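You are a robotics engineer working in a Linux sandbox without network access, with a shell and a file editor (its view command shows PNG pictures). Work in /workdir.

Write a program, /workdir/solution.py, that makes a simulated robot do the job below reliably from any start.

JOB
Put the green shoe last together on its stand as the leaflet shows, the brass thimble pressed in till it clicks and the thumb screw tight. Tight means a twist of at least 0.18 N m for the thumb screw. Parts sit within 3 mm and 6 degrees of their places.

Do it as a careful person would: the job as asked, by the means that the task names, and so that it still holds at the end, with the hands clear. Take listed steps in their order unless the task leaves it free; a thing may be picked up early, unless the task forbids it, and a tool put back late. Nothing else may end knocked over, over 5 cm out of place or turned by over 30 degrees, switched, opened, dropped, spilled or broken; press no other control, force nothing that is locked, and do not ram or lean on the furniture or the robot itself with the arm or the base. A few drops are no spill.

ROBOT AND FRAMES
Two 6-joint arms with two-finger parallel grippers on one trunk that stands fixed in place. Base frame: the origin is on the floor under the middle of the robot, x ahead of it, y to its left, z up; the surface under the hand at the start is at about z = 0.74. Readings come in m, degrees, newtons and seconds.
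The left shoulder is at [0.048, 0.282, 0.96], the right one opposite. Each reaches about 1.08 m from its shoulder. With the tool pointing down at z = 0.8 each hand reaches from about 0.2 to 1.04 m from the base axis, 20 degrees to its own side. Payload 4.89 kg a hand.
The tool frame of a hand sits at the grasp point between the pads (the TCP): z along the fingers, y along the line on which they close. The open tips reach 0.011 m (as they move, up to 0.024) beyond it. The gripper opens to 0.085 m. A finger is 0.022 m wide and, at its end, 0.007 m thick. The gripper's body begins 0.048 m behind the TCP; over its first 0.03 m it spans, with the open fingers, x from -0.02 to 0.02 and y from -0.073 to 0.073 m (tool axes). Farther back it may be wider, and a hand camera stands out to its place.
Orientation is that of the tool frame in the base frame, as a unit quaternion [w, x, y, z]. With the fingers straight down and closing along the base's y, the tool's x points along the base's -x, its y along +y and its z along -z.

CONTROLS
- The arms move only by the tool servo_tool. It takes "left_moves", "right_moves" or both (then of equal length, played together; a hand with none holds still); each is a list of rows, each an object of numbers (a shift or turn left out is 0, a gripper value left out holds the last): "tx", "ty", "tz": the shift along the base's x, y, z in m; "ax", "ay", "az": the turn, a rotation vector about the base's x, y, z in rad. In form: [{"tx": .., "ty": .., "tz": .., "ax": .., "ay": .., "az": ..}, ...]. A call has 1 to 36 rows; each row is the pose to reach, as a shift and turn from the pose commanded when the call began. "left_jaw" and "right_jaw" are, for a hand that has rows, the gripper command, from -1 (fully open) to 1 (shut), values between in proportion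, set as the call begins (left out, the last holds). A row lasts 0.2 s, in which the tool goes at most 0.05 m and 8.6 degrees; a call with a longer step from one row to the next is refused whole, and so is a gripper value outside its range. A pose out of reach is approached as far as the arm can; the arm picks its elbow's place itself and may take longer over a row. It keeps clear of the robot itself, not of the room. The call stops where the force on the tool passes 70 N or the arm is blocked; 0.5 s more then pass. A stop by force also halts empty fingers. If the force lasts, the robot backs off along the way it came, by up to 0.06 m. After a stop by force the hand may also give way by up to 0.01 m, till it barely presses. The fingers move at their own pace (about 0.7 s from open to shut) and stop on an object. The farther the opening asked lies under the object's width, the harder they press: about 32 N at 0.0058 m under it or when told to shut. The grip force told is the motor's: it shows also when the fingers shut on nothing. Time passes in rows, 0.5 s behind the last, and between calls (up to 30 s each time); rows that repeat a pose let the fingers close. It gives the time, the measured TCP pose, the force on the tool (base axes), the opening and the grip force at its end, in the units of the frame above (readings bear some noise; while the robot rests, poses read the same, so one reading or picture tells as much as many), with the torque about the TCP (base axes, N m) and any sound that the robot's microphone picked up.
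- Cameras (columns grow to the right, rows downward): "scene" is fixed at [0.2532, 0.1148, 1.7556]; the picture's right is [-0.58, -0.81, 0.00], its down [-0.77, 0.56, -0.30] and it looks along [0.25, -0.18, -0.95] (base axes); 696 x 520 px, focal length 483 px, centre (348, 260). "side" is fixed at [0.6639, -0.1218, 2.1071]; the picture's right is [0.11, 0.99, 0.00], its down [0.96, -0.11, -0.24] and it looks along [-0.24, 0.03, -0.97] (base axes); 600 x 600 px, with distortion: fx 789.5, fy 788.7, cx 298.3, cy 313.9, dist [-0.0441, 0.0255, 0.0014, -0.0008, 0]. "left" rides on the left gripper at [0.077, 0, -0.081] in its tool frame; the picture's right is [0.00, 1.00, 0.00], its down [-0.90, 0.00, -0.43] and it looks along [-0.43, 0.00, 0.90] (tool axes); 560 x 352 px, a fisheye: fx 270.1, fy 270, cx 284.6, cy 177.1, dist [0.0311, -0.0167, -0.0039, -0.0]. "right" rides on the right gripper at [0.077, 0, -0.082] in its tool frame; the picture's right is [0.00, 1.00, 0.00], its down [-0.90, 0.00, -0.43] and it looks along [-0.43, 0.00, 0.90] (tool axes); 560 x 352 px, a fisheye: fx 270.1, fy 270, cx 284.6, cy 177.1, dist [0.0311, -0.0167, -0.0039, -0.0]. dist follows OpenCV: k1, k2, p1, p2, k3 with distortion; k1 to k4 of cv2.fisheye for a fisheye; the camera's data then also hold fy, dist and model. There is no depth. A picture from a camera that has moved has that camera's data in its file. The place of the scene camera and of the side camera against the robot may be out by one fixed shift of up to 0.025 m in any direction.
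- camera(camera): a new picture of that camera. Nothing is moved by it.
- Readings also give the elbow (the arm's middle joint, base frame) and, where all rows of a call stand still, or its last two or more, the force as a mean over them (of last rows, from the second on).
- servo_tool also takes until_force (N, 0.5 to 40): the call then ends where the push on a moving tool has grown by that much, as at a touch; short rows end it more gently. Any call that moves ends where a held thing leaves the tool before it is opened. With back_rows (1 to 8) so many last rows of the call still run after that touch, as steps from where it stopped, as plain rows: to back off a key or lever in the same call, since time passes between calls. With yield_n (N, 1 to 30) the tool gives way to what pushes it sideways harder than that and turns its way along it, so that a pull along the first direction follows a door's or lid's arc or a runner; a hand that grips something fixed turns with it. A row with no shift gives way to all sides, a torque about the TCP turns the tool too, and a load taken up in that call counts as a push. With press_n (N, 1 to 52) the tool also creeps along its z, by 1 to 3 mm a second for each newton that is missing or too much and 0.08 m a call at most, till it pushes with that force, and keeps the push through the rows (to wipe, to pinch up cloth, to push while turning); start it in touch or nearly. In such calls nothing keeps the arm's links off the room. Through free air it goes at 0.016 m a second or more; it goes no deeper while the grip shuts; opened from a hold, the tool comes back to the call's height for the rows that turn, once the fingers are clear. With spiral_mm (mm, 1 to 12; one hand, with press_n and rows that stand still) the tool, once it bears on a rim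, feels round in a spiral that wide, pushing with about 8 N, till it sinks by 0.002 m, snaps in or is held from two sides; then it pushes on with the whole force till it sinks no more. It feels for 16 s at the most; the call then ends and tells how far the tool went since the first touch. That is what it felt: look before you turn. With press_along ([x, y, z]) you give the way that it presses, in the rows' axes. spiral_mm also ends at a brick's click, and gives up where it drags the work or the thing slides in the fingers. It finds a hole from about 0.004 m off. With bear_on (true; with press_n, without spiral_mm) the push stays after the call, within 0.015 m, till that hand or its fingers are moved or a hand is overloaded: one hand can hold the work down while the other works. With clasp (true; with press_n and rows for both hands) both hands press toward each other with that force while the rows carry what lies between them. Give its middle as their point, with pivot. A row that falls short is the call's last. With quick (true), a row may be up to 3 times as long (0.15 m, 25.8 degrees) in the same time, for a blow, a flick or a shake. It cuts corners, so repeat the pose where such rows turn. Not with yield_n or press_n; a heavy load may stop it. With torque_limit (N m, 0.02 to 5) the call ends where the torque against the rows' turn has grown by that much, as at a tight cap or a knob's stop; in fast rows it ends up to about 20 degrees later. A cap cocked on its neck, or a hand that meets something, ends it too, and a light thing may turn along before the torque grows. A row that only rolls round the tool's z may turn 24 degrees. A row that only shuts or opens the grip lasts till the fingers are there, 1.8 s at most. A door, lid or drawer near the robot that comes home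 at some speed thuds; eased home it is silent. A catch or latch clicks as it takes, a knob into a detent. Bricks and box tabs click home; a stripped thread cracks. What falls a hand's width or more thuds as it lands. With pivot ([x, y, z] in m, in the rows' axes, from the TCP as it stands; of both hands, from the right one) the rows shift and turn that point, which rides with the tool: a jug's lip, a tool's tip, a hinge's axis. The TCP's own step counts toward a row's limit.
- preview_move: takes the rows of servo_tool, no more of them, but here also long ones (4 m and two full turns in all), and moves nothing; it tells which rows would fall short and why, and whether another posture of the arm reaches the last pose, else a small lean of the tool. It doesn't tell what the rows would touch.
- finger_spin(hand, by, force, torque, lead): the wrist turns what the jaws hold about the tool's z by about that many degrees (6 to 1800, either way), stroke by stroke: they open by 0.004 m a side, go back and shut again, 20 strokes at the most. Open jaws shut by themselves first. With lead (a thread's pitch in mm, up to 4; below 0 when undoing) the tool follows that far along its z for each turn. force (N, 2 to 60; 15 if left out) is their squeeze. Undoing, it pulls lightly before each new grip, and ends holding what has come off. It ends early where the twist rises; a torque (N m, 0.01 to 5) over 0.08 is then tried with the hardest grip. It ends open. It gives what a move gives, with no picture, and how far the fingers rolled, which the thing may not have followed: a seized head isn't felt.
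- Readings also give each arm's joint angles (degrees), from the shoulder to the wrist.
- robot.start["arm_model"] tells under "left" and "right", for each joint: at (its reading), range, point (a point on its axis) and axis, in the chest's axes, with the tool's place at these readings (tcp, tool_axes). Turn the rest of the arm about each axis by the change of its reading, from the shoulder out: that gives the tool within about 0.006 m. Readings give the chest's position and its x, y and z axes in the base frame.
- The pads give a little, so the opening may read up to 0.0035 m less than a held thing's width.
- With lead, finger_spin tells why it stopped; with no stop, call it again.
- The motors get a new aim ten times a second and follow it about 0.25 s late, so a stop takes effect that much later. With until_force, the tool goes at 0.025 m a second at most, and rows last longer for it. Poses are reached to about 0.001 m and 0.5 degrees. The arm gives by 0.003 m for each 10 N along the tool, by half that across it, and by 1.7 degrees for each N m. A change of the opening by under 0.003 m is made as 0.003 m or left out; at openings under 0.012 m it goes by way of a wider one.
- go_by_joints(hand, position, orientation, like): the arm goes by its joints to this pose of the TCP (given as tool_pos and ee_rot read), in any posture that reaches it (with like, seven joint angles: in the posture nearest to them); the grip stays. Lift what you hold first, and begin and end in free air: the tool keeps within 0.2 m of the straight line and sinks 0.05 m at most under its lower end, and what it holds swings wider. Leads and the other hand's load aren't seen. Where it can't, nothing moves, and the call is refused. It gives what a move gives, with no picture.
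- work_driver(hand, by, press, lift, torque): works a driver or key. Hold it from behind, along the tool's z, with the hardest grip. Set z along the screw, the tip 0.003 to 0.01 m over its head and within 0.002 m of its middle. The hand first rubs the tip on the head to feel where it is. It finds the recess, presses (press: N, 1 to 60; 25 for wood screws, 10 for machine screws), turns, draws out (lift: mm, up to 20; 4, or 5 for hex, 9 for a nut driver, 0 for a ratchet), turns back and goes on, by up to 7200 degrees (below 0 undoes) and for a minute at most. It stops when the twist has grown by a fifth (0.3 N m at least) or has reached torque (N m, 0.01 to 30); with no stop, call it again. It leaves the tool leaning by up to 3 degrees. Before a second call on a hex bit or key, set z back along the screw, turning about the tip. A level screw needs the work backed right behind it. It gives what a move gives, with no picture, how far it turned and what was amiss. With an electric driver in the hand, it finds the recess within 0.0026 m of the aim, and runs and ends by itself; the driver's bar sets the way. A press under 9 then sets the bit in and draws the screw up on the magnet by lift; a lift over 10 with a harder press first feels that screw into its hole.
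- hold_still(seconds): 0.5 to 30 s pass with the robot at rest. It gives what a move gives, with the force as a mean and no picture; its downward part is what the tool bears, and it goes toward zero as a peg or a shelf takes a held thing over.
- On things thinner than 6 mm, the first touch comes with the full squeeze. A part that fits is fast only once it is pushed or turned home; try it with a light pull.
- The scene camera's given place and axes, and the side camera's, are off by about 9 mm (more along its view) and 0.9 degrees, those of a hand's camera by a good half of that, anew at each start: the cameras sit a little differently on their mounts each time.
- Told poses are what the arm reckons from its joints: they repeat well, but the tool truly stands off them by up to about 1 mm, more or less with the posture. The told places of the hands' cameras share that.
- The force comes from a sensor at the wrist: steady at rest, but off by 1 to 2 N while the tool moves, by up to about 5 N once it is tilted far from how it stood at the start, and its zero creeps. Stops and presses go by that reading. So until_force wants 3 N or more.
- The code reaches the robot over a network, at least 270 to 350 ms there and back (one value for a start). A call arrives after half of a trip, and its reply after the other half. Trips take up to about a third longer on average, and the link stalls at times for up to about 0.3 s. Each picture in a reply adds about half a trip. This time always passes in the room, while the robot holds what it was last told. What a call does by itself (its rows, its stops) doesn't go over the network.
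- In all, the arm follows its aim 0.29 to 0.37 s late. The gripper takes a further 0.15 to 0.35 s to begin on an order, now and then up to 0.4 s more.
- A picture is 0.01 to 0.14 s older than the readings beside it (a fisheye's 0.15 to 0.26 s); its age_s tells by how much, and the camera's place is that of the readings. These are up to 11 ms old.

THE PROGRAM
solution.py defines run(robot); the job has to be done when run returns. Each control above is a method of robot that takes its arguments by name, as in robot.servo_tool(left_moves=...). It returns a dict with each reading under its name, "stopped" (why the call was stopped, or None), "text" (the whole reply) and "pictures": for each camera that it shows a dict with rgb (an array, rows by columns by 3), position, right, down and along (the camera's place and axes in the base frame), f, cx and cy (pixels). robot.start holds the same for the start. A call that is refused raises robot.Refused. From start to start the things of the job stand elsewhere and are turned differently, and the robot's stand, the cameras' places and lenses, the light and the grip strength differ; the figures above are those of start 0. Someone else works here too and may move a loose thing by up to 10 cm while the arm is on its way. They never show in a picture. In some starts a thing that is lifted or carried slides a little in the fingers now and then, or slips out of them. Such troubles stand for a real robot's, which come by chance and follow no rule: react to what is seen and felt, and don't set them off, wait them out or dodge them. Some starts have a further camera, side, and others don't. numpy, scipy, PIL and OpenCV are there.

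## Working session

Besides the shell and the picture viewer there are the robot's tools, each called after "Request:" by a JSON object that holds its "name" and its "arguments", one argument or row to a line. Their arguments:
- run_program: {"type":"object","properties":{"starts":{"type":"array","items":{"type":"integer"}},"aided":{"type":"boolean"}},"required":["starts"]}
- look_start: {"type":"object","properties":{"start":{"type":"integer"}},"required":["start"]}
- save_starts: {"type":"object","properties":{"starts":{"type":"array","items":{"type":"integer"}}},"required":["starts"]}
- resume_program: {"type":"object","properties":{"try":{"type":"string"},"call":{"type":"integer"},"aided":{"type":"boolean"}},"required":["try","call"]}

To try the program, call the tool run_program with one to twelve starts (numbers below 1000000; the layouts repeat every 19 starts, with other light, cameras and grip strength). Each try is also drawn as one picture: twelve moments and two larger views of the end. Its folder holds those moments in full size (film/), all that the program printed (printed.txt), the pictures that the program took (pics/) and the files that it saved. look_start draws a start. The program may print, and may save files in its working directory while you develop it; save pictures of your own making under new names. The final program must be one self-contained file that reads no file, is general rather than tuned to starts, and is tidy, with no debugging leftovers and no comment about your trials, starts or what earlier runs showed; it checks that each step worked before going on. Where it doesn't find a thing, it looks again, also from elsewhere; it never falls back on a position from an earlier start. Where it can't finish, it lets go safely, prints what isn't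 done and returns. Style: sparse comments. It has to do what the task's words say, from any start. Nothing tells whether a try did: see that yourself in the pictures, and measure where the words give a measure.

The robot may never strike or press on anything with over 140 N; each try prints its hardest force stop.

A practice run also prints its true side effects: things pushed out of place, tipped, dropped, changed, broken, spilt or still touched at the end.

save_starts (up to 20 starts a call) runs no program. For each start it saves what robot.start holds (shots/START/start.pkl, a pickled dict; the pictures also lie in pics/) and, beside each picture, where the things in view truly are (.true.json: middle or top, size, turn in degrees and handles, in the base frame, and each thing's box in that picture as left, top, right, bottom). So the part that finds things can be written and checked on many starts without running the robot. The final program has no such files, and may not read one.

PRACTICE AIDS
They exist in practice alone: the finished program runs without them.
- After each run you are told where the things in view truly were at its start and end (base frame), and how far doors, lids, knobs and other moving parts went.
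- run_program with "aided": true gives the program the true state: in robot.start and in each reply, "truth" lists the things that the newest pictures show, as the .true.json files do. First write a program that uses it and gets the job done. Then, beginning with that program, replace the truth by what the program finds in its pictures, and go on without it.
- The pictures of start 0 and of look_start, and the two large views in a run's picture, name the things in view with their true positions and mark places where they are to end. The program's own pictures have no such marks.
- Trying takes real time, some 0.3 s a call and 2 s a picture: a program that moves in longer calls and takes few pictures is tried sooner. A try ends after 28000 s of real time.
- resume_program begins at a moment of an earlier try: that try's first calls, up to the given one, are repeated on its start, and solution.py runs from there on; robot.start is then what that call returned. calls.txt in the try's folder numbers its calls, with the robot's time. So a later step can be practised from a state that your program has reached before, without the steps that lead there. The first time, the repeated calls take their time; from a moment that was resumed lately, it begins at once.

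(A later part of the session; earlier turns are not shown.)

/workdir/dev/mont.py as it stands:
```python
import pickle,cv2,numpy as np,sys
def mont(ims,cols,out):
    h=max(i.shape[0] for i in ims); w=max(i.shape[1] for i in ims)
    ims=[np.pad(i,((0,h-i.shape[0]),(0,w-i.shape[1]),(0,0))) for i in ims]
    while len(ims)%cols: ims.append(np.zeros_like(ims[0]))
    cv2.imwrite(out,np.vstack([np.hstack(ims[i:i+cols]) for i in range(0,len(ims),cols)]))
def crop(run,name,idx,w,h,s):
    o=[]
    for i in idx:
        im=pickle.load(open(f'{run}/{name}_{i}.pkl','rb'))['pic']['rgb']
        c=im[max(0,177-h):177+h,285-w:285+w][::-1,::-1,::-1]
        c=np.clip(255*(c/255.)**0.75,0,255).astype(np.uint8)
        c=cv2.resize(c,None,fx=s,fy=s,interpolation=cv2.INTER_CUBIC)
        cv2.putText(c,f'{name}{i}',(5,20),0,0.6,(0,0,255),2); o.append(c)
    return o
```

```bash
cd /workdir/dev; cat src/d_arm.py src/e_job.py
```

```text
# ---------------------------------------------------------------- the arm

class Trouble(Exception):
    """A step didn't work out."""


class Arm:
    def __init__(self, robot, side):
        self.robot, self.side, self.reply = robot, side, robot.start

    def reading(self, name):
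        return self.reply[f"{self.side}_{name}"]

    @property
    def pose(self):
        return frame(self.reading("tool_pos"), Rotation.from_quat(np.roll(self.reading("ee_rot"), -1)).as_matrix())

    @property
    def gap(self):
        return self.reading("finger_gap")

    def path(self, start, end, step=0.04, turn=7.5):
        """Even steps from start to end. The yaw passes by way of 0, where the wrist has room."""
        yaws = [tool_yaw(pose) for pose in (start, end)]
        first, last = (about("z", -yaw) @ frame(rotation=pose[:3, :3]) for yaw, pose in zip(yaws, (start, end)))
        lean, shift = difference(last, first)[3:], (end - start)[:3, 3]
        count = int(max(norm(shift) / step, np.hypot(yaws[1] - yaws[0], norm(lean) / DEG) / turn)) + 1
        return [level(start[:3, 3] + share * shift, yaws[0] + share * (yaws[1] - yaws[0]))
                @ nudge(np.r_[0, 0, 0, share * lean]) @ first for share in np.arange(1, count + 1) / count]

    def rows(self, poses):
        names = "tx", "ty", "tz", "ax", "ay", "az"
        return {f"{self.side}_moves": [dict(zip(names, map(float, difference(pose, self.pose)))) for pose in poses]}

    def follow(self, poses, gap=None, **options):
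        """Plays the poses; True if nothing stopped the hand."""
        if gap is not None:
            options[f"{self.side}_jaw"] = float(np.clip(1 - 2 * gap / 0.085, -1, 1))
        while poses:
            count = 1
            while count < min(len(poses), 36) and norm(difference(poses[count], self.pose)[3:]) < 130 * DEG:
                count += 1
            self.reply = self.robot.servo_tool(**self.rows(poses[:count]), **options)
            if self.reply["stopped"]:
                return False
            poses = poses[count:]
            if poses and norm(difference(poses[0], self.pose)[:3]) > 0.048:
                poses = self.path(self.pose, poses[0])[:-1] + poses
        return True

    def move(self, *targets, gap=None, step=0.04, turn=7.5):
        """A move through free air."""
        for aims in (targets, targets[-1:]):
            poses = [pose for a, b in zip([self.pose, *aims], aims) for pose in self.path(a, b, step, turn)]
            if not self.follow(poses + [aims[-1]] * 2, gap):
                raise Trouble(f"the hand was stopped: {self.reply['stopped']}")
            miss = difference(aims[-1], self.pose)
            if norm(miss[:3]) < 0.003 and norm(miss[3:]) < 2 * DEG:
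                return
        raise Trouble("the hand can't reach its aim")

    def settle(self, target):
        """Takes out what is left of the error after a move."""
        self.move(target, step=0.01)
        for _ in range(2):
            if norm(difference(target, self.pose)[:3]) > 0.25 * MM:
                self.move(target)

    def feel(self, target, force=6, step=0.004):
        """A guarded move; True if it ended at a touch."""
        return not self.follow(self.path(self.pose, target, step, 2) + [target], until_force=force)

    def jaws(self, gap):
        self.follow([self.pose] * 6, gap)

    def press(self, force, rows=6, **options):
        self.follow([self.pose] * rows, press_n=force, press_along=[0, 0, -1], **options)

    def can_reach(self, *targets):
        corners = [self.pose, *targets]
        poses = [pose for a, b in zip(corners, targets) for pose in self.path(a, b, 0.2, 45)]
        return "short" not in self.robot.preview_move(**self.rows(poses))["text"]


# ---------------------------------------------------------------- the job

# Where the finger tips go on each green part (mm), its width there, and how far it slides home (m).
GRIPS = {FOREPART: ((4.0, -14, 12), 0.0555, 0.016), HEEL: ((0, -64, 22), 0.054, 0.034),
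         INSTEP: ((3.8, -9, 35.5), 0.046, 0.028)}
IN_HAND = (4, 0.7, 4, 1.5, 8, 1.5)
CLEAR_Z = 0.875
SURVEY = [(0.62, -0.38), (0.62, -0.12), (0.62, 0.12), (0.40, 0.12), (0.40, -0.12), (0.40, -0.38)]


class Job:
    def __init__(self, robot):
        self.robot, self.arm, self.camera = robot, Arm(robot, "right"), Camera()
        self.overview, self.stand, self.placed = [], None, {}

    def look(self):
        picture = self.robot.camera(camera="right")["pictures"]["right"]
        return View(self.camera, picture, self.arm.pose, self.arm.gap)

    def travel(self, target, height=CLEAR_Z, gap=None):
        """Up, across and down. Sideways only on the robot's side of the stand's middle, clear of the leaflet."""
        start, corners = self.arm.pose, []
        if norm(difference(target, start)[:2]) > 0.03 or norm(difference(target, start)[3:]) > 30 * DEG:
            for pose, limit in ((start, np.inf), (start, self.stand[0, 3]), (target, self.stand[0, 3]), (target, np.inf)):
                corners.append(frame((min(pose[0, 3], limit), pose[1, 3], max(pose[2, 3], height)), pose[:3, :3]))
        self.arm.move(*corners, target, gap=gap)

    def make_room(self):
        left = Arm(self.robot, "left")
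        for arm in (left, self.arm):
            x, y, z = arm.pose[:3, 3]
            arm.move(tool((x - 0.04, y, max(z, 1.06))), gap=0.085)
        left.move(tool((0.4, 0.55, 1.06)))

    def survey(self):
        if self.stand is not None:
            self.travel(tool((0.40, -0.38, 1.045), 0, -10), gap=0.085)
        self.overview = []
        for x, y in SURVEY:
            self.arm.move(tool((x, y, 1.045), 0, -10))
            self.overview.append(self.look())

    def aim(self, point, distance, yaw, pitch):
        """Hand pose that puts the camera at that distance from the point, looking at it."""
        hand = tool((0, 0, 0), yaw, pitch)
        return frame(point - carry(hand, (0.077 - 0.43 * distance, 0, -0.082 + 0.903 * distance))) @ hand

    def calibrate(self):
        """Finds the stand and corrects the camera's mount on its white line."""
        self.survey()
        self.camera.table_colour = table_colour(self.overview, (WORK_AREA[0], (0.18, 0.35)))
        for _, guess in search(STAND, self.overview, WORK_AREA)[:2]:
            self.stand, views = guess, []
            for yaw, pitch in ((0, 0), (-80, -15), (-80, 15), (0, -20), (80, 15), (80, -15)):
                self.arm.move(self.aim(guess[:3, 3], 0.25, yaw, pitch))
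                views.append(self.look())
            turns = [fit_white_line(views[:1], guess @ about("z", turn)) for turn in (0, 180)]
            self.stand, share = fit_white_line(views, max(turns, key=lambda t: t[1])[0], calibrate=True)
            if share > 0.7:
                return
            self.camera.mount = np.eye(4)
        raise Trouble("the stand wasn't found")

    def grasp_pose(self, shape, pose):
        point, width, _ = GRIPS[shape]
        yaw = (shape.yaw(pose) % 180) - 90
        return tool(carry(pose, np.array(point) * MM) + reach(width) * UP, yaw)

    def find(self, shape):
        for _, guess in search(shape, self.overview, WORK_AREA)[:2]:
            for _ in range(3):
                hand = self.grasp_pose(shape, guess)
                self.travel(tool((*shape.spot(guess)[:2], 0.845), tool_yaw(hand)), gap=GRIPS[shape][1] + 0.02)
                pose, sure = locate(shape, [self.look()], shape.spot(guess), 0.12)
                if sure < 0.6:
                    break
                if norm(difference(self.grasp_pose(shape, pose), hand)[:3]) < 0.015:
                    return pose
                guess = pose
        raise Trouble(f"the {shape.name} wasn't found")

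    def held(self, shape, grip, view):
        """The part's pose in the hand: as it was, unless the picture shows that it has slid."""
        axes, pose = view.hand[:3, :3], view.hand @ grip
        _, still = fit(shape, [view], pose, (0.2, 0.3, 0.2, 0.3, 0.3, 0.3), axes, (3, 2))
        moved, share = fit(shape, [view], pose, IN_HAND, axes, (12, 8, 5, 3, 2, 2))
        return (grip, still) if still > 0.85 * share else (inv(view.hand) @ moved, share)

    def pick(self, shape):
        pose = self.find(shape)
        hand = self.grasp_pose(shape, pose)
        self.arm.move(raised(hand, 0.045))
        if self.arm.feel(hand, 8):
            raise Trouble("something is in the fingers' way")
        self.arm.jaws(0)
        view = self.look()
        pose, share = fit(shape, [view], pose, (2, 2, 0.1, 0.2, 0.2, 3))
        grip = inv(view.hand) @ pose
        self.arm.move(raised(hand, 0.015), step=0.005)
        grip, share = self.held(shape, grip, self.look())
        return grip

    def inspect(self):
        views = []
        for yaw in sorted((-50, 50), key=lambda yaw: abs(yaw - tool_yaw(self.arm.pose))):
            self.arm.move(self.aim(carry(self.stand, (0, 0, 0.03)), 0.2, yaw, -15))
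            views.append(self.look())
        for part in self.placed:
            beside = [(other, pose) for other, pose in self.placed.items() if other is not part]
            self.placed[part], share = fit(part, views, self.placed[part], (3, 3, 1, 0.3, 0.3, 3), beside=beside)

    def fit_part(self, shape):
        grip = self.pick(shape)
        target = self.placed.get(FOREPART, self.stand).copy()
        target = level((*target[:2, 3], self.stand[2, 3] + 0.0008), heading(target[:3, 0]))
        above = GRIPS[shape][2]
        self.travel(raised(target @ inv(grip), above + 0.01), 0.86 if shape is not INSTEP else 0.865)
        grip, share = self.held(shape, grip, self.look())
        seat = target @ inv(grip)
        self.arm.settle(raised(seat, above + 0.001))
        self.arm.feel(raised(seat, -0.003), 6, 0.002)
        if self.arm.pose[2, 3] > seat[2, 3] + 0.002:
            self.arm.press(10, spiral_mm=3)
        self.arm.jaws(GRIPS[shape][1] + 0.014)
        x, y, _ = self.arm.pose[:3, 3]
        self.arm.move(tool((x, y, CLEAR_Z), tool_yaw(seat)))
        self.placed[shape] = target
        self.inspect()

    def find_pin(self, shape, guesses):
        for guess in guesses:
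            yaw = (shape.yaw(guess) + 90) % 180 - 90
            self.travel(self.aim(shape.spot(guess), 0.19, yaw, 0), gap=0.05)
            pose, sure = locate(shape, [self.look()], shape.spot(guess), 0.05)
            if sure > 0.4:
                return pose
        raise Trouble(f"the {shape.name} wasn't found")

    def free_place(self):
        """Spot and heading with bare table from the pin's tip to behind the slanting hand."""
        grid = plane_grid(np.r_[WORK_AREA[0], TABLE_Z], WORK_AREA[1], 0.004)
        room = 0.004 * cv2.distanceTransform(np.uint8(overhead_mean(self.overview, "table", grid) > 0.4), cv2.DIST_L2, 5)

        def worth(place):
            x, y, yaw = place
            lane = carry(level((x, y, 0), yaw), np.outer(np.linspace(-0.01, 0.09, 6), (1, 0, 0)))
            least = sample(room, (lane - grid[0, 0])[:, 1::-1] / 0.004).min()
            return min(least, 0.07) - 0.05 * np.hypot(x - 0.44, y + 0.35) - 1e-4 * abs(yaw - 90)

        x, y, yaw = max(((x, y, yaw) for x in np.arange(0.36, self.stand[0, 3], 0.02) for y in np.arange(-0.39, 0.2, 0.02)
                         for yaw in (70, 90, 110)), key=worth)
        return np.array([x, y, TABLE_Z]), yaw

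    def lay_out(self, shape, pose):
        head, width = PINS[shape][:2]
        yaw = (shape.yaw(pose) + 90) % 180 - 90
        hand = tool((*carry(pose, head * UP)[:2], TABLE_Z + 0.002 + reach(width)), yaw)
        self.arm.move(raised(hand, 0.05), gap=width + 0.012)
        if self.arm.feel(hand, 5):
            raise Trouble("something is in the fingers' way")
        self.arm.jaws(0)
        self.look()
        grip = inv(self.arm.pose) @ pose
        target = shape.resting(*self.free_place())
        self.travel(raised(target @ inv(grip), 0.02))
        self.look()
        self.arm.feel(raised(target @ inv(grip), -0.001), 3, 0.002)
        self.arm.jaws(width + 0.012)
        self.arm.move(raised(self.arm.pose, 0.06))
        return target

    def set_pin(self, shape, part):
        head, width, length, depth = PINS[shape]
        pose = self.find_pin(shape, [pose for _, pose in search(shape, self.overview, WORK_AREA)])
        pose = self.find_pin(shape, [self.lay_out(shape, pose)])
        slant = tool((0, 0, 0), shape.yaw(pose), -40)
        hand = frame(carry(pose, head * UP) - carry(slant, (-0.0045 if shape is THIMBLE else -0.002, 0, reach(width) - 0.0055))) @ slant
        self.arm.move(hand @ frame((0, 0, -0.04)), gap=width + 0.014)
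        self.look()
        self.arm.move(hand @ frame((0, 0, -0.01)))
        self.arm.feel(hand, 4, 0.002)
        self.look()
        self.arm.jaws(0)
        self.look()
        grip = inv(self.arm.pose) @ pose
        grip[1, 3] = 0
        self.arm.move(raised(self.arm.pose, 0.02), step=0.005)
        self.look()
        mouth = carry(self.placed[part], np.array(part.holes[0][1]) * MM)
        mouth[2] = self.stand[2, 3] + TOP * MM + 0.0008
        pitch = np.arctan2(grip[0, 2], -grip[2, 2]) / -DEG
        def hand_at(yaw, tip):
            turned = tool((0, 0, 0), yaw, pitch)
            return frame(mouth + (length + tip) * UP - carry(turned, grip[:3, 3])) @ turned
        self.arm.move(raised(self.arm.pose, 0.1))
        ok = [yaw for yaw in (-60, -45, -30, -15, 0, 15, 30, 45, 60) if self.arm.can_reach(hand_at(yaw, 0.04), hand_at(yaw, -depth))]
        print(pitch, ok)
        yaw = min(ok, key=abs)
        self.travel(hand_at(yaw, 0.012), 0.9)
        self.look()
        self.arm.settle(hand_at(yaw, 0.002))
        self.look()
        self.arm.feel(hand_at(yaw, -depth), 4, 0.002)
        self.look()
        if self.arm.pose[2, 3] > hand_at(yaw, -0.004)[2, 3]:
            self.arm.press(8, spiral_mm=3)
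            self.look()
        self.arm.jaws(width + 0.014)
        self.look()
        self.arm.move(raised(self.arm.pose, 0.05), step=0.01)
        self.arm.move(tool(mouth + 0.08 * UP, 0))
        self.look()
        return mouth

    def thimble(self):
        mouth = self.set_pin(THIMBLE, HEEL)
        self.arm.move(tool(mouth + 0.06 * UP), gap=0)
        self.arm.feel(tool(mouth + (0.009 + reach(0)) * UP), 4, 0.002)
        for force in (10, 20, 30, 40):
            self.arm.press(force, 8)
            print("head top over mouth", self.arm.pose[2, 3] - reach(0) - mouth[2])
        self.arm.move(tool(mouth + 0.08 * UP))
        self.look()

    def screw(self):
        mouth = self.set_pin(SCREW, INSTEP)
        self.arm.move(tool(mouth + 0.06 * UP), gap=0)
        self.arm.feel(tool(mouth + (0.017 + reach(0)) * UP), 4, 0.002)
        top = self.arm.pose[2, 3] - reach(0) - mouth[2]
        print("head top over mouth", top)
        self.arm.move(tool(mouth + 0.06 * UP), gap=0.04)
        self.arm.feel(tool(mouth + (top - 0.011 + reach(0.026)) * UP), 4, 0.002)
        for _ in range(3):
            self.arm.reply = self.robot.finger_spin(hand="right", by=1200, lead=1, torque=0.25)
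            print(self.arm.pose[:3, 3] * 1e3, tool_yaw(self.arm.pose), [x for x in self.arm.reply["text"].split("\n") if not x.startswith(("left_", "chest", "right_elb"))])
            self.look()
        self.arm.move(raised(self.arm.pose, 0.06))
        self.inspect()


# Height of the head's middle, its width, the shaft's length and how deep the hand puts it in.
PINS = {THIMBLE: (0.0045, 0.020, 0.026, 0.014), SCREW: (0.0115, 0.026, 0.033, 0.029)}


def run(robot):
    job = Job(robot)
    job.make_room()
    job.calibrate()
    for shape in (FOREPART, HEEL, INSTEP):
        job.fit_part(shape)
    job.survey()
    job.thimble()
    job.screw()
```

```bash
cd /workdir/dev; cat hooks.py r1.py lib.py show.py; ls ../runs | tail -30
```

```text
# ---- development hooks
import pickle, sys
np.set_printoptions(suppress=True, linewidth=200, precision=2)
TN={STAND:'last stand',FOREPART:'last forepart',HEEL:'last heel',INSTEP:'instep block',THIMBLE:'last thimble',SCREW:'thumb screw'}
def six(a,b): return (difference(a,b)/np.repeat([MM,DEG],3)).round(1)
def who(n=2):
    f=sys._getframe(n); o=[]
    while f and len(o)<3:
        if 'self' in f.f_locals and isinstance(f.f_locals['self'],Job): o.append(f.f_code.co_name)
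        f=f.f_back
    return '<'.join(o)
_N=[0]; _J=[None]
def _look(self):
    _J[0]=self
    r=self.robot.camera(camera="right"); picture=r["pictures"]["right"]
    v=View(self.camera, picture, self.arm.pose, self.arm.gap); v.n=_N[0]; _N[0]+=1
    pickle.dump(dict(pic=picture,hand=v.hand,gap=v.gap,mount=self.camera.mount,colour=self.camera.table_colour,truth=r.get('truth'),who=who(),stand=self.stand,placed={k.name:p for k,p in self.placed.items()}),open(f'v{v.n:03d}.pkl','wb'))
    print(f'  look {v.n} {who()}'); return v
Job.look=_look
_follow=Arm.follow
def follow(self,poses,gap=None,**o):
    r=_follow(self,poses,gap,**o); l=self.reply
    t=[x[:260] for x in l['text'].split('\n') if not x.startswith(('left_','right_','chest','clock','right joints','left joints')) and 'as much as was asked' not in x]
    if o or t or not r or (gap is not None and len(poses)==6): print(f"  {l['clock']:.0f}s {who()} {o} ok={r} off={six(self.pose,poses[-1])} z={self.pose[2,3]:.4f} F={self.reading('ft_force')} gap={self.gap}",*t)
    return r
Arm.follow=follow
_fit=fit
def fit(shape,views,pose,spread,*a,**k):
    p,q=_fit(shape,views,pose,spread,*a,**k)
    if sys._getframe(1).f_code.co_name not in ('locate','<listcomp>'):
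        c=frame(shape.pieces.mean((0,1))); S=_J[0].stand
        print(f'  fit {shape.name} {who()} share={q:.2f} change={six(inv(pose@c)@p@c,np.eye(4))} on stand={six(inv(S)@p@c,c)}')
        pickle.dump((shape.name,[v.n for v in views],pose,p,q),open('fits.pkl','ab'))
    return p,q
_locate=locate
def locate(shape,views,centre,radius,*a,**k):
    p,q=_locate(shape,views,centre,radius,*a,**k); print(f'  locate {shape.name} sure={q:.2f} at {(shape.spot(p)*1e3).round(1)} yaw {shape.yaw(p):.1f} moved {norm(shape.spot(p)-centre)*1e3:.0f}')
    pickle.dump((shape.name,[v.n for v in views],p,p,q),open('fits.pkl','ab')); return p,q
_search=search
def search(shape,views,region,*a,**k):
    f=_search(shape,views,region,*a,**k); print(f'  search {shape.name}',[(round(float(s),2),(shape.spot(p)[:2]*1e3).round().tolist()) for s,p in f[:4]]); return f
_fwl=fit_white_line
def fit_white_line(views,stand,*a,**k):
    p,q=_fwl(views,stand,*a,**k); print(f'  line share={q:.2f} at {(p[:3,3]*1e3).round(1)} yaw {STAND.yaw(p):.1f} mount {six(views[0].camera.mount,np.eye(4))}'); return p,q
def restore(robot, run, n, overview):
    job=Job(robot); _J[0]=job; L=lambda k: pickle.load(open(f'/workdir/runs/{run}/v{k:03d}.pkl','rb')); d=L(n)
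    job.camera.mount=d['mount']; job.camera.table_colour=d['colour']; job.stand=d['stand']; job.placed={s:d['placed'][s.name] for s in TN if s.name in d['placed']}
    job.overview=[View(job.camera,e['pic'],e['hand'],e['gap']) for e in map(L,overview)]; return job
def run(robot):
    job=restore(robot,'009_start19',36,range(31,37)); job.thimble(); job.screw()
import glob,pickle,sys,time,os
exec(''.join(open(f).read() for f in sorted(glob.glob('/workdir/dev/src/[a-z]_*.py'))))
sys.path.insert(0,'/workdir/dev')
from mont import mont
np.set_printoptions(suppress=True,linewidth=200,precision=4)
def oldview(cam,f):
    d=pickle.load(open(f,'rb')); l=d['last']; q=l['right_ee_rot']
    v=View(cam,d['pic'],frame(l['right_tool_pos'],Rotation.from_quat(q[1:]+q[:1]).as_matrix()),l['right_finger_gap']); v.truth={t['name']:t for t in d['truth'] or []}; return v
TN={STAND:'last stand',FOREPART:'last forepart',HEEL:'last heel',INSTEP:'instep block',THIMBLE:'last thimble',SCREW:'thumb screw'}
def draw(v,items,scale=1,mask=False):
    im=np.clip(v.rgb/v.camera.table_colour*150,0,255).astype(np.uint8)[...,::-1].copy()
    if mask: im[v.usable<.5,2]=160
    im=cv2.resize(im,None,fx=scale,fy=scale,interpolation=cv2.INTER_CUBIC)
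    for sh,p in items:
        for src in (outline,hole_rims):
            for q in v.project(carry(p,src(v,sh,p)[0])): cv2.circle(im,tuple(np.round(((q+.5)*scale-.5)*16).astype(int).tolist()),8 if scale>1 else 1,(0,0,255),-1,shift=4)
    return im
from lib import *
SH={s.name:s for s in TN}
def view(r,n,cam=None):
    d=pickle.load(open(f'{r}/v{n:03d}.pkl','rb'))
    if cam is None: cam=Camera(); cam.mount=d['mount']; cam.table_colour=d['colour']
    v=View(cam,d['pic'],d['hand'],d['gap']); v.d=d; v.n=n; v.truth={t['name']:t for t in d['truth'] or []}; return v
def fits(r):
    o=[]
    if not os.path.exists(f'{r}/fits.pkl'): return o
    f=open(f'{r}/fits.pkl','rb')
    while True:
        try: o.append(pickle.load(f))
        except EOFError: return o
def rundir(a): return glob.glob(f'/workdir/runs/{a}*')[0]
if __name__=='__main__':
    r=rundir(sys.argv[1]); F=fits(r); ims=[]; args=[a for a in sys.argv[2:] if a[0]!='-']; z='-z' in sys.argv
    for n in map(int,args):
        v=view(r,n); it=[(SH[f[0]],f[3]) for f in F if n in f[1]] if '-n' not in sys.argv else []
        if (v.camera.table_colour==1).all(): v.camera.table_colour=np.float32([150]*3)
        im=draw(v,it,2 if z else 1,'-m' in sys.argv)
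        if z: im=im[100:660,280:840].copy()
        cv2.putText(im,f"{n} {v.d['who'][:30]}",(5,15),0,0.5,(0,255,255),1); ims.append(im)
    mont(ims,min(3,len(ims)),'/workdir/view/a.png')
002_start5
003_start0
004_start12
005_start9
006_start19
006_start20
006_start21
006_start22
006_start23
006_start24
006_start25
007_start0
008_start0
009_start19
010_start19
011_start19
```

```bash
cd /workdir; ls; ls shots/0 shots/0/pics; cat shots/0/pics/*scene.true.json | head -c 4000; echo; cat runs/009_start19/printed.txt | cut -c1-220 | head -120
```

```text
__pycache__
dev
pics
runs
shots
solution.py
start0
view
shots/0:
pics
start.pkl

shots/0/pics:
000_left.json
000_left.png
000_left.true.json
000_right.json
000_right.png
000_right.true.json
000_scene.json
000_scene.png
000_scene.true.json
000_side.json
000_side.png
000_side.true.json
{"time_s": 0.0, "things": [{"name": "last stand", "centre": [0.543, -0.076, 0.757], "size": [0.12, 0.26, 0.034], "yaw": 170.0, "tilt": 0, "foot_top_z": [0.74, 0.774], "box": [273, 195, 406, 294]}, {"name": "last forepart", "centre": [0.394, -0.321, 0.762], "size": [0.083, 0.14, 0.043], "yaw": 54.0, "tilt": 0, "foot_top_z": [0.74, 0.783], "box": [451, 198, 492, 263]}, {"name": "last heel", "centre": [0.381, 0.085, 0.77], "size": [0.058, 0.09, 0.06], "yaw": 62.0, "tilt": 0, "foot_top_z": [0.74, 0.8], "box": [308, 323, 337, 373]}, {"name": "instep block", "centre": [0.343, 0.189, 0.753], "size": [0.056, 0.057, 0.027], "yaw": -136.0, "tilt": 0, "foot_top_z": [0.74, 0.767], "box": [278, 379, 307, 413]}, {"name": "last thimble", "centre": [0.33, -0.127, 0.749], "size": [0.021, 0.02, 0.035], "yaw": -171.0, "tilt": 82, "foot_top_z": [0.737, 0.761], "box": [411, 300, 428, 317]}, {"name": "thumb screw", "centre": [0.482, 0.125, 0.749], "size": [0.026, 0.026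, 0.05], "yaw": -180.0, "tilt": 75, "foot_top_z": [0.73, 0.768], "box": [266, 307, 286, 330]}, {"name": "toe cap", "centre": [0.582, 0.33, 0.757], "size": [0.142, 0.059, 0.002], "yaw": -90.0, "tilt": 0, "foot_top_z": [0.756, 0.758], "box": [126, 307, 191, 360]}, {"name": "side panel", "centre": [0.507, 0.286, 0.757], "size": [0.042, 0.051, 0.002], "yaw": -90.0, "tilt": 0, "foot_top_z": [0.756, 0.758], "box": [190, 341, 218, 368]}, {"name": "overlay board", "centre": [0.495, 0.33, 0.748], "size": [0.17, 0.25, 0.016], "yaw": -90.0, "tilt": 0, "foot_top_z": [0.74, 0.756], "box": [121, 302, 259, 457]}, {"name": "side panel", "centre": [0.507, 0.374, 0.757], "size": [0.042, 0.051, 0.002], "yaw": 90.0, "tilt": 0, "foot_top_z": [0.756, 0.758], "box": [149, 372, 177, 400]}, {"name": "eyestay", "centre": [0.45, 0.33, 0.757], "size": [0.018, 0.082, 0.002], "yaw": 0.0, "tilt": 0, "foot_top_z": [0.756, 0.758], "box": [179, 379, 218, 410]}, {"name": "eyestay", "centre": [0.4, 0.33, 0.757], "size": [0.018, 0.082, 0.002], "yaw": 0.0, "tilt": 0, "foot_top_z": [0.756, 0.758], "box": [192, 400, 231, 432]}, {"name": "leaflet", "centre": [0.763, -0.048, 0.873], "size": [0.42, 0.193, 0.265], "yaw": -93.0, "tilt": 0, "foot_top_z": [0.74, 1.005], "box": [128, 33, 373, 259]}, {"name": "leaflet", "centre": [0.784, 0.57, 0.873], "size": [0.42, 0.193, 0.265], "yaw": -90.0, "tilt": 0, "foot_top_z": [0.74, 1.005], "box": [0, 204, 91, 369]}, {"name": "stitching pallet", "centre": [0.49, 0.57, 0.752], "size": [0.236, 0.236, 0.024], "yaw": -90.0, "tilt": 0, "foot_top_z": [0.74, 0.764], "box": [40, 366, 166, 520]}, {"name": "parts block", "centre": [0.38, -0.04, 0.761], "size": [0.11, 0.044, 0.042], "yaw": -90.0, "tilt": 0, "foot_top_z": [0.74, 0.782], "box": [344, 285, 401, 337]}]}
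  look 0 survey<calibrate
  look 1 survey<calibrate
  look 2 survey<calibrate
  look 3 survey<calibrate
  look 4 survey<calibrate
  look 5 survey<calibrate
  search stand [(0.92, [542.0, -76.0]), (0.37, [209.0, 86.0]), (0.3, [209.0, -85.0])]
  look 6 calibrate
  look 7 calibrate
  look 8 calibrate
  look 9 calibrate
  look 10 calibrate
  look 11 calibrate
  line share=0.99 at [544.1 -75.1 758. ] yaw 170.1 mount [0. 0. 0. 0. 0. 0.]
  line share=0.35 at [521.5 -45.2 799.7] yaw -13.1 mount [0. 0. 0. 0. 0. 0.]
  line share=0.99 at [543.3 -75.9 758.5] yaw 170.2 mount [-0.5 -0.2 -0.7  0.1 -0.  -0.1]
  search forepart [(0.92, [394.0, -321.0]), (0.47, [360.0, 91.0]), (0.29, [353.0, 162.0])]
  look 12 find<pick<fit_part
  locate forepart sure=0.90 at [ 393.5 -322.3  740.4] yaw 54.5 moved 1
  61s pick<fit_part {'until_force': 8} ok=True off=[ 0.1 -0.5 -0.3  0.3  0.1 -0. ] z=0.7713 F=[0.0, -1.2, 1.0] gap=0.0764
  64s pick<fit_part {} ok=True off=[0.  0.  0.3 0.  0.  0. ] z=0.7716 F=[-0.2, -1.1, 0.5] gap=0.0547
  look 13 pick<fit_part
  fit forepart pick<fit_part share=0.98 change=[-0.6  0.2  0.1 -0.  -0.  -0.2] on stand=[ 117.   214.8  -18.5   -0.3    0.  -115.9]
  look 14 pick<fit_part
  fit forepart held<pick<fit_part share=0.99 change=[-0.1  0.   0.2 -0.  -0.  -0. ] on stand=[ 117.5  214.4   -4.    -0.6    0.3 -115.9]
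  fit forepart held<pick<fit_part share=0.99 change=[-0.1  0.   0.4  0.1 -0.  -0.1] on stand=[ 117.5  214.4   -3.9   -0.6    0.2 -115.9]
  look 15 fit_part
  fit forepart held<fit_part share=0.90 change=[ 0.2  0.2  0.   0.2 -0.1 -0.2] on stand=[ 0.4 -0.  26.5 -0.3  0.1  0. ]
  fit forepart held<fit_part share=0.95 change=[ 0.1  0.8  0.1 -0.4 -0.3 -0.1] on stand=[ 0.4  0.6 26.6 -0.8 -0.1  0.1]
  81s fit_part {'until_force': 6} ok=False off=[ 0.3 -0.2  2.2 -0.2  0.2  0. ] z=0.7896 F=[-0.1, -0.7, -1.7] gap=0.0547
  84s fit_part {} ok=True off=[0.  0.  0.1 0.  0.  0. ] z=0.7897 F=[-0.6, -0.6, 0.9] gap=0.07
  look 16 inspect<fit_part
  look 17 inspect<fit_part
  fit forepart inspect<fit_part share=0.87 change=[ 0.6  0.7  0.1 -0.1 -0.1 -0.6] on stand=[ 0.6  0.7  0.9 -0.1  0.1 -0.6]
  search heel [(0.89, [381.0, 84.0]), (0.63, [420.0, -330.0]), (0.59, [375.0, -306.0]), (0.53, [339.0, 195.0])]
  look 18 find<pick<fit_part
  locate heel sure=0.89 at [357.3  98.3 740.9] yaw 60.6 moved 28
  look 19 find<pick<fit_part
  locate heel sure=0.87 at [356.9  98.5 741.3] yaw 60.5 moved 1
  107s pick<fit_part {'until_force': 8} ok=True off=[-0.1 -0.1 -0.1 -0.  -0.1  0.6] z=0.7828 F=[0.3, -0.8, 0.4] gap=0.0741
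  109s pick<fit_part {} ok=True off=[ 0.1  0.2  0.4  0.1 -0.  -0.1] z=0.7832 F=[0.0, -1.0, 2.9] gap=0.0528
  look 20 pick<fit_part
  fit heel pick<fit_part share=0.89 change=[ 0.  -0.  -0.   0.  -0.   0.5] on stand=[ 199.9  -54.   -17.6   -0.    -0.1 -109.3]
  look 21 pick<fit_part
  fit heel held<pick<fit_part share=0.94 change=[-0.2 -0.1 -0.   0.1 -0.   0.1] on stand=[ 199.4  -53.9   -3.4    0.7    0.  -109.7]
  fit heel held<pick<fit_part share=0.57 change=[-0.8 -1.1 -2.2  2.2  0.1 -0.6] on stand=[ 198.7  -53.    -5.6    2.2   -1.9 -110.3]
  look 22 fit_part
  fit heel held<fit_part share=0.92 change=[ 0.1  0.1 -0.1  0.  -0.1  0.1] on stand=[-0.5  1.6 44.   0.2 -0.2 -0.5]
  fit heel held<fit_part share=0.90 change=[ 0.1  0.2 -0.4  0.5 -0.2  0.1] on stand=[-0.4  1.7 43.7  0.7 -0.4 -0.4]
  128s fit_part {'until_force': 6} ok=False off=[-0.2  0.4  2.9  0.  -0.1 -0. ] z=0.8011 F=[-0.1, -0.2, -1.1] gap=0.0528
  130s fit_part {} ok=True off=[ 0.   0.  -0.1  0.   0.   0. ] z=0.8010 F=[0.1, -0.7, 0.6] gap=0.0687
  look 23 inspect<fit_part
  look 24 inspect<fit_part
  fit forepart inspect<fit_part share=0.84 change=[-0.2 -0.2 -0.1 -0.1 -0.1  0.2] on stand=[ 0.5  0.5  0.8 -0.2  0.  -0.3]
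  fit heel inspect<fit_part share=0.89 change=[ 0.8 -0.1  0.5 -0.1 -0.1  1.1] on stand=[ 0.2  0.5  1.4 -0.1  0.   0.5]
  search instep block [(0.92, [342.0, 190.0]), (0.58, [389.0, 76.0]), (0.51, [350.0, -309.0]), (0.5, [435.0, -342.0])]
  look 25 find<pick<fit_part
  locate instep block sure=0.93 at [344.1 189.2 740.1] yaw -135.0 moved 2
  151s pick<fit_part {'until_force': 8} ok=True off=[ 0.5  0.4  0.5 -0.2  0.1 -0. ] z=0.7641 F=[0.0, -0.9, -0.1] gap=0.0657
  154s pick<fit_part {} ok=True off=[ 0.   0.1 -0.2  0.1  0.1  0.1] z=0.7639 F=[-0.9, -0.4, 0.2] gap=0.0456
  look 26 pick<fit_part
  fit instep block pick<fit_part share=0.98 change=[-0.5  0.4  0.   0.  -0.  -0.4] on stand=[ 237.3 -223.8  -51.7    0.     0.1   54.3]
  look 27 pick<fit_part
  fit instep block held<pick<fit_part share=0.88 change=[-0.2 -0.1  0.1  0.1 -0.  -0.1] on stand=[ 238.2 -223.   -36.9    0.1    0.    54.3]
  fit instep block held<pick<fit_part share=0.97 change=[-0.4 -1.   1.3 -0.2 -0.2 -0.1] on stand=[ 238.9 -223.7  -35.7   -0.2   -0.3   54.2]
  look 28 fit_part
  fit instep block held<fit_part share=0.53 change=[-0.3  0.1  0.2  0.1 -0.  -0.1] on stand=[-0.2  0.9 38.6  0.2  0.3 -0.5]
  fit instep block held<fit_part share=0.71 change=[-0.4 -2.   2.7 -0.  -0.1  0.5] on stand=[-0.4 -1.2 41.   0.1  0.3  0.1]
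  170s fit_part {'until_force': 6} ok=False off=[ 1.4  0.8 10.9  0.   0.  -0.2] z=0.8213 F=[-1.6, -0.3, 1.2] gap=0.0456
  174s fit_part {'press_n': 10, 'press_along': [0, 0, -1], 'spiral_mm': 3} ok=False off=[ 0.3  0.2 -5.4  0.8 -0.6 -0.1] z=0.8159 F=[-1.7, -0.7, 1.6] gap=0.0452 the right tool went since the first touch: [0.0003, 0.0002, 
  176s fit_part {} ok=True off=[0. 0. 0. 0. 0. 0.] z=0.8159 F=[-1.3, -0.8, 0.9] gap=0.0596
  look 29 inspect<fit_part
  look 30 inspect<fit_part
  fit forepart inspect<fit_part share=0.78 change=[-1.2  0.7 -0.5 -0.1 -0.1 -0.3] on stand=[-0.7  1.3  0.3 -0.4 -0.1 -0.6]
  fit heel inspect<fit_part share=0.95 change=[-0.2 -1.   0.3 -0.  -0.   0.5] on stand=[ 0.  -0.4  1.7 -0.2  0.   1. ]
  fit instep block inspect<fit_part share=1.00 change=[-1.4  0.6 -0.   0.  -0.  -0.2] on stand=[-1.1  1.1  0.8 -0.   0.1 -0.5]
  look 31 survey
  look 32 survey
  look 33 survey
  look 34 survey
  look 35 survey
  look 36 survey
  search thimble [(0.66, [329.0, -125.0])]
  look 37 find_pin<set_pin<thimble
  locate thimble sure=0.79 at [ 329.7 -125.2  740. ] yaw 98.8 moved 1
  221s lay_out<set_pin<thimble {'until_force': 5} ok=True off=[-0.5 -0.3  0.3  0.2  0.  -0.3] z=0.7659 F=[-0.5, -0.7, 1.0] gap=0.0323
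  224s lay_out<set_pin<thimble {} ok=True off=[ 0.   0.1  0.1  0.  -0.   0.5] z=0.7660 F=[-0.1, -0.5, 1.0] gap=0.0209
  look 38 lay_out<set_pin<thimble
  look 39 lay_out<set_pin<thimble
  237s lay_out<set_pin<thimble {'until_force': 3} ok=False off=[ 0.   0.1  1.  -0.1 -0.3 -0. ] z=0.7660 F=[-0.1, -1.0, 1.0] gap=0.0209
  239s lay_out<set_pin<thimble {} ok=True off=[-0.1  0.   0.   0.   0.   0. ] z=0.7660 F=[-0.5, -1.1, 0.9] gap=0.0321
  look 40 find_pin<set_pin<thimble
  locate thimble sure=0.83 at [ 479.8 -302.1  739.9] yaw -88.8 moved 2
  253s set_pin<thimble {} ok=False off=[-1.4 23.9  5.7 -7.5 -0.1  0.2] z=0.8035 F=[1.5, -0.6, 0.2] gap=0.034 the right forearm leant on something, up to 47 N hardest press of base, trunk or arm so far: 33 N stops so far:
Traceback (most recent call last):
  File "solution.py", line 831, in run
    job.thimble()
    ~~~~~~~~~~~^^
  File "solution.py", line 795, in thimble
    mouth = self.set_pin(THIMBLE, HEEL)
  File "solution.py", line 757, in set_pin
    self.arm.move(hand @ frame((0, 0, -0.04)), gap=width + 0.014)
    ~~~~~~~~~~~~~^^^^^^^^^^^^^^^^^^^^^^^^^^^^^^^^^^^^^^^^^^^^^^^^
  File "solution.py", line 552, in move
    raise Trouble(f"the hand was stopped: {self.reply['stopped']}")
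<run_path>.Trouble: the hand was stopped: stopped in row 7 (right hand): the arm was blocked (forearm on something outside); the commanded pose is now the measured one
```

View /workdir/runs/011_start19/film.png

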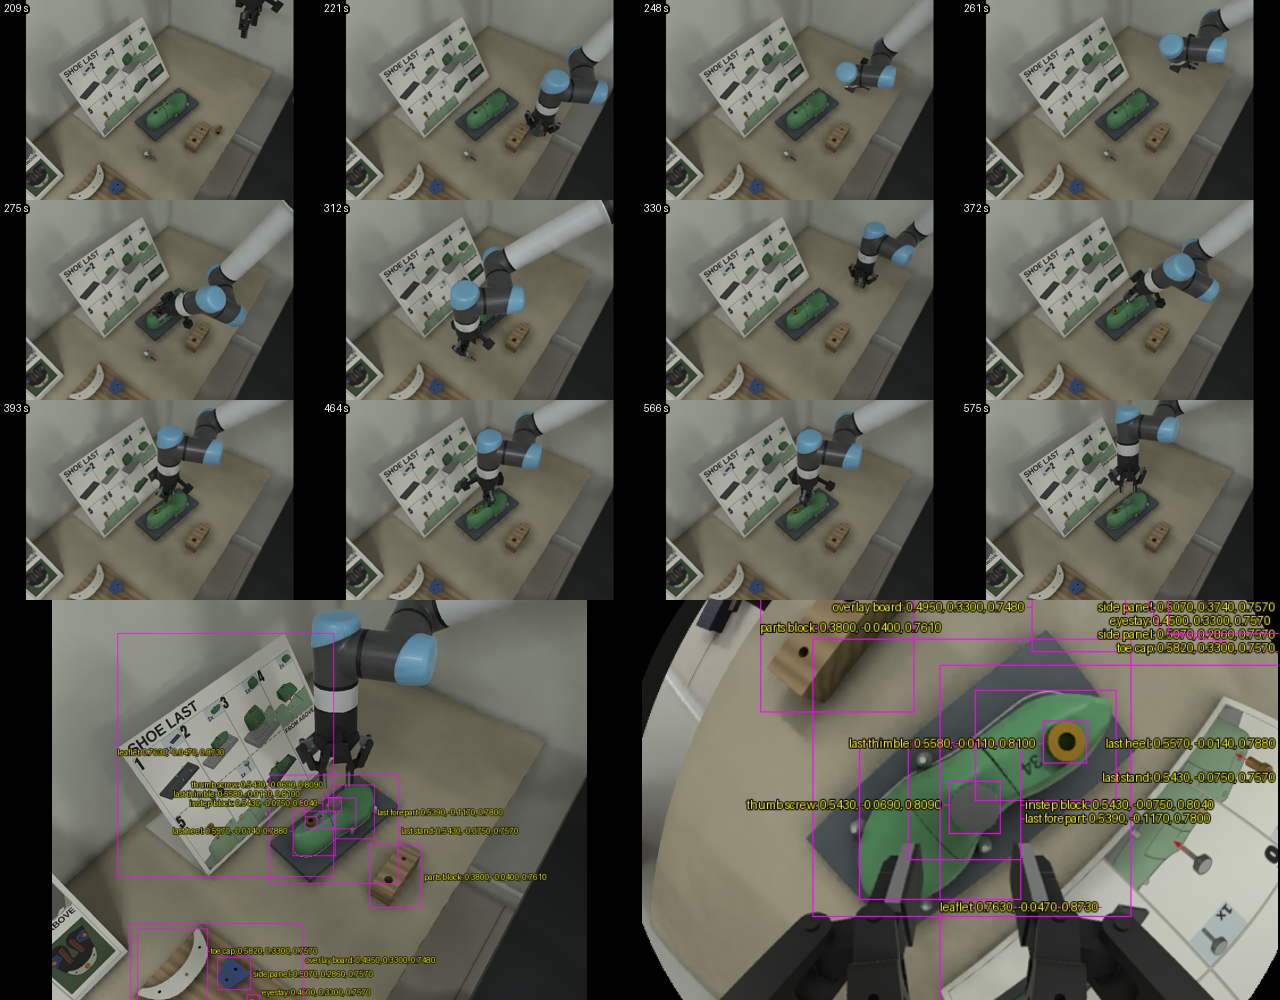

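```bash
cd /workdir; ls view | head -50; cat runs/011_start19/printed.txt | cut -c1-330 | grep -v "look " | head -70
```

```text
a.png
b.png
sc0.png
sc1.png
sc2.png
sd.png
  search thimble [(0.66, [329.0, -125.0])]
  locate thimble sure=0.79 at [ 329.6 -125.1  740. ] yaw 98.8 moved 1
  221s lay_out<set_pin<thimble {'until_force': 5} ok=True off=[ 0.6  0.1 -0.3  0.1  0.2  0.1] z=0.7653 F=[-0.1, -1.0, 0.7] gap=0.0323
  224s lay_out<set_pin<thimble {} ok=True off=[0. 0. 0. 0. 0. 0.] z=0.7653 F=[-0.1, -1.3, 0.7] gap=0.0209
  232s lay_out<set_pin<thimble {'until_force': 3} ok=False off=[ 0.3  0.   1.  -0.2  0.  -0.2] z=0.7653 F=[-0.1, -1.5, 0.5] gap=0.0209
  235s lay_out<set_pin<thimble {} ok=True off=[0. 0. 0. 0. 0. 0.] z=0.7653 F=[-0.2, -1.4, 0.3] gap=0.0321
  locate thimble sure=0.79 at [ 440.6 -350.1  740. ] yaw 89.7 moved 1
  250s set_pin<thimble {'until_force': 4} ok=True off=[0.6 0.2 0.4 0.2 0.  0.1] z=0.7676 F=[-2.0, -1.5, -0.4] gap=0.034
  253s set_pin<thimble {} ok=True off=[ 0.2  0.  -0.9 -0.2  0.2 -0.3] z=0.7667 F=[-2.3, -1.5, -0.4] gap=0.0209
42.75271668208373 [-60, -45, -30, -15, 0, 15, 30, 45, 60]
  275s set_pin<thimble {'until_force': 4} ok=True off=[ 0.1  0.1  0.1 -0.1  0.   0.3] z=0.8459 F=[-0.8, -1.0, 0.7] gap=0.0209
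  278s set_pin<thimble {} ok=True off=[0.  0.  0.2 0.  0.  0. ] z=0.8461 F=[-0.7, -1.0, 1.0] gap=0.0344
  291s thimble {'until_force': 4} ok=False off=[-0.   0.6  0.3 -0.5 -0.1  0.3] z=0.8518 F=[-0.7, -1.0, 1.3] gap=0.0
  294s thimble {'press_n': 10, 'press_along': [0, 0, -1]} ok=True off=[ 0.   0.1 -0.2  0.   0.   0. ] z=0.8516 F=[-2.6, -2.2, 9.9] gap=0.0
head top over mouth 0.009085198788314153
  296s thimble {'press_n': 20, 'press_along': [0, 0, -1]} ok=True off=[-0.1  0.3 -1.  -0.   0.   0.1] z=0.8506 F=[-4.7, -4.0, 18.5] gap=0.0 heard: snap
head top over mouth 0.008085198788314152
  299s thimble {'press_n': 30, 'press_along': [0, 0, -1]} ok=True off=[ 0.2  0.1 -0.1  0.  -0.1  0. ] z=0.8505 F=[-6.9, -5.6, 29.7] gap=0.0
head top over mouth 0.007985198788314163
  301s thimble {'press_n': 40, 'press_along': [0, 0, -1]} ok=True off=[ 0.2  0.2 -0.1  0.  -0.  -0.1] z=0.8504 F=[-9.2, -7.2, 40.8] gap=0.0
head top over mouth 0.007885198788314174
  search thumb screw [(0.55, [490.0, 124.0]), (0.42, [673.0, -8.0]), (0.35, [586.0, -148.0]), (0.29, [676.0, 64.0])]
  locate thumb screw sure=0.45 at [489.9 125.6 740. ] yaw 0.2 moved 2
  318s lay_out<set_pin<screw {'until_force': 5} ok=True off=[-0.4  0.4  0.  -0.1  0.2  0.1] z=0.7653 F=[-0.7, -0.8, 0.9] gap=0.0384
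  321s lay_out<set_pin<screw {} ok=True off=[0.  0.1 0.1 0.  0.  0. ] z=0.7654 F=[-0.5, -0.6, 1.2] gap=0.0256
  330s lay_out<set_pin<screw {'until_force': 3} ok=False off=[0.3 0.  1.2 0.1 0.2 0.3] z=0.7656 F=[-0.3, -0.7, 1.0] gap=0.0256
  333s lay_out<set_pin<screw {} ok=True off=[0. 0. 0. 0. 0. 0.] z=0.7656 F=[-0.7, -0.9, 0.8] gap=0.0379
  locate thumb screw sure=0.67 at [ 442.6 -349.8  740. ] yaw 86.8 moved 3
  355s set_pin<screw {'until_force': 4} ok=True off=[ 0.5 -0.2  0.1  0.2 -0.2 -0.3] z=0.7689 F=[-2.0, -1.1, -0.3] gap=0.04
  358s set_pin<screw {} ok=True off=[0.  0.  0.1 0.  0.  0. ] z=0.7690 F=[-1.9, -1.1, -0.1] gap=0.0252
35.6041703407296 [-60, -45, -30, -15, 0, 15, 30, 45, 60]
  380s set_pin<screw {'until_force': 4} ok=True off=[-0.3 -0.3  0.2  0.3 -0.   0.1] z=0.8479 F=[-1.5, -1.6, 1.2] gap=0.0252
  383s set_pin<screw {} ok=True off=[ 0.   0.1 -0.8  0.   0.   0. ] z=0.8471 F=[-0.6, -1.2, 0.5] gap=0.04
  393s screw {'until_force': 4} ok=False off=[ 0.1 -0.1  3.9  0.1 -0.2  0.1] z=0.8634 F=[-0.4, -0.9, 0.4] gap=0.0
head top over mouth 0.020885198788314074
  399s screw {'until_force': 4} ok=True off=[ 0.   0.   0.  -0.2  0.2  0.1] z=0.8521 F=[-0.5, -1.3, 0.8] gap=0.04
[543.7 -68.  851.2] -130.30355640518465 ['clock: 463.6', 'right_tool_pos: [0.5437, -0.068, 0.8512]', 'right_ee_rot: [0.009, 0.907, 0.42, 0.002]', 'right_ft_force: [-0.3, -0.9, 0.2]', 'right_mean force: [-0.37, -0.81, 0.31]', 'right_moment: [0.12, -0.05, 0.02]', 'right_finger_gap: 0.0379', 'right_gripper_force: 0.0', 'right_joint
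[542.8 -67.8 852.6] -130.2006650743166 ['clock: 529.0', 'right_tool_pos: [0.5428, -0.0678, 0.8526]', 'right_ee_rot: [0.007, 0.907, 0.421, 0.002]', 'right_ft_force: [0.5, -1.1, 0.4]', 'right_mean force: [0.18, -1.13, 0.24]', 'right_moment: [0.14, 0.07, 0.01]', 'right_finger_gap: 0.0379', 'right_gripper_force: 0.1', 'right_joint a
[544.5 -69.  853.3] 19.21610386239547 ['clock: 565.6', 'right_tool_pos: [0.5445, -0.069, 0.8533]', 'right_ee_rot: [0.008, -0.167, 0.986, -0.015]', 'right_ft_force: [0.1, -0.7, 0.2]', 'right_mean force: [-0.66, -0.79, 0.17]', 'right_moment: [0.08, 0.01, 0.02]', 'right_finger_gap: 0.0379', 'right_gripper_force: 0.1', 'right_joint 
  fit forepart inspect<screw share=0.73 change=[-0.   0.8  0.   0.  -0.  -0.1] on stand=[-0.7  2.1  0.4 -0.3 -0.2 -0.8]
  fit heel inspect<screw share=0.84 change=[-3.6  2.7  0.8 -0.  -0.1 -2.9] on stand=[-3.6  2.2  2.5 -0.2 -0.1 -1.9]
  fit instep block inspect<screw share=0.00 change=[ 0. -0. -0.  0. -0.  0.] on stand=[-1.1  1.1  0.8 -0.   0.1 -0.5]
```

```bash
cd /workdir; python -c "
import cv2
im=cv2.imread('start0/pics/000_scene.png'); c=im[25:265,120:380]; c=cv2.resize(c,None,fx=4,fy=4,interpolation=cv2.INTER_CUBIC); cv2.imwrite('view/a.png',c)"; cd dev; python show.py 011 0 1 2 3 4 5 6 7 8 -n >/dev/null; cp ../view/a.png ../view/b.png; cd ..; python -c "
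import cv2
im=cv2.imread('start0/pics/000_scene.png'); c=im[25:265,120:380]; c=cv2.resize(c,None,fx=4,fy=4,interpolation=cv2.INTER_CUBIC); cv2.imwrite('view/a.png',c)"
```

```text
(no output)
```

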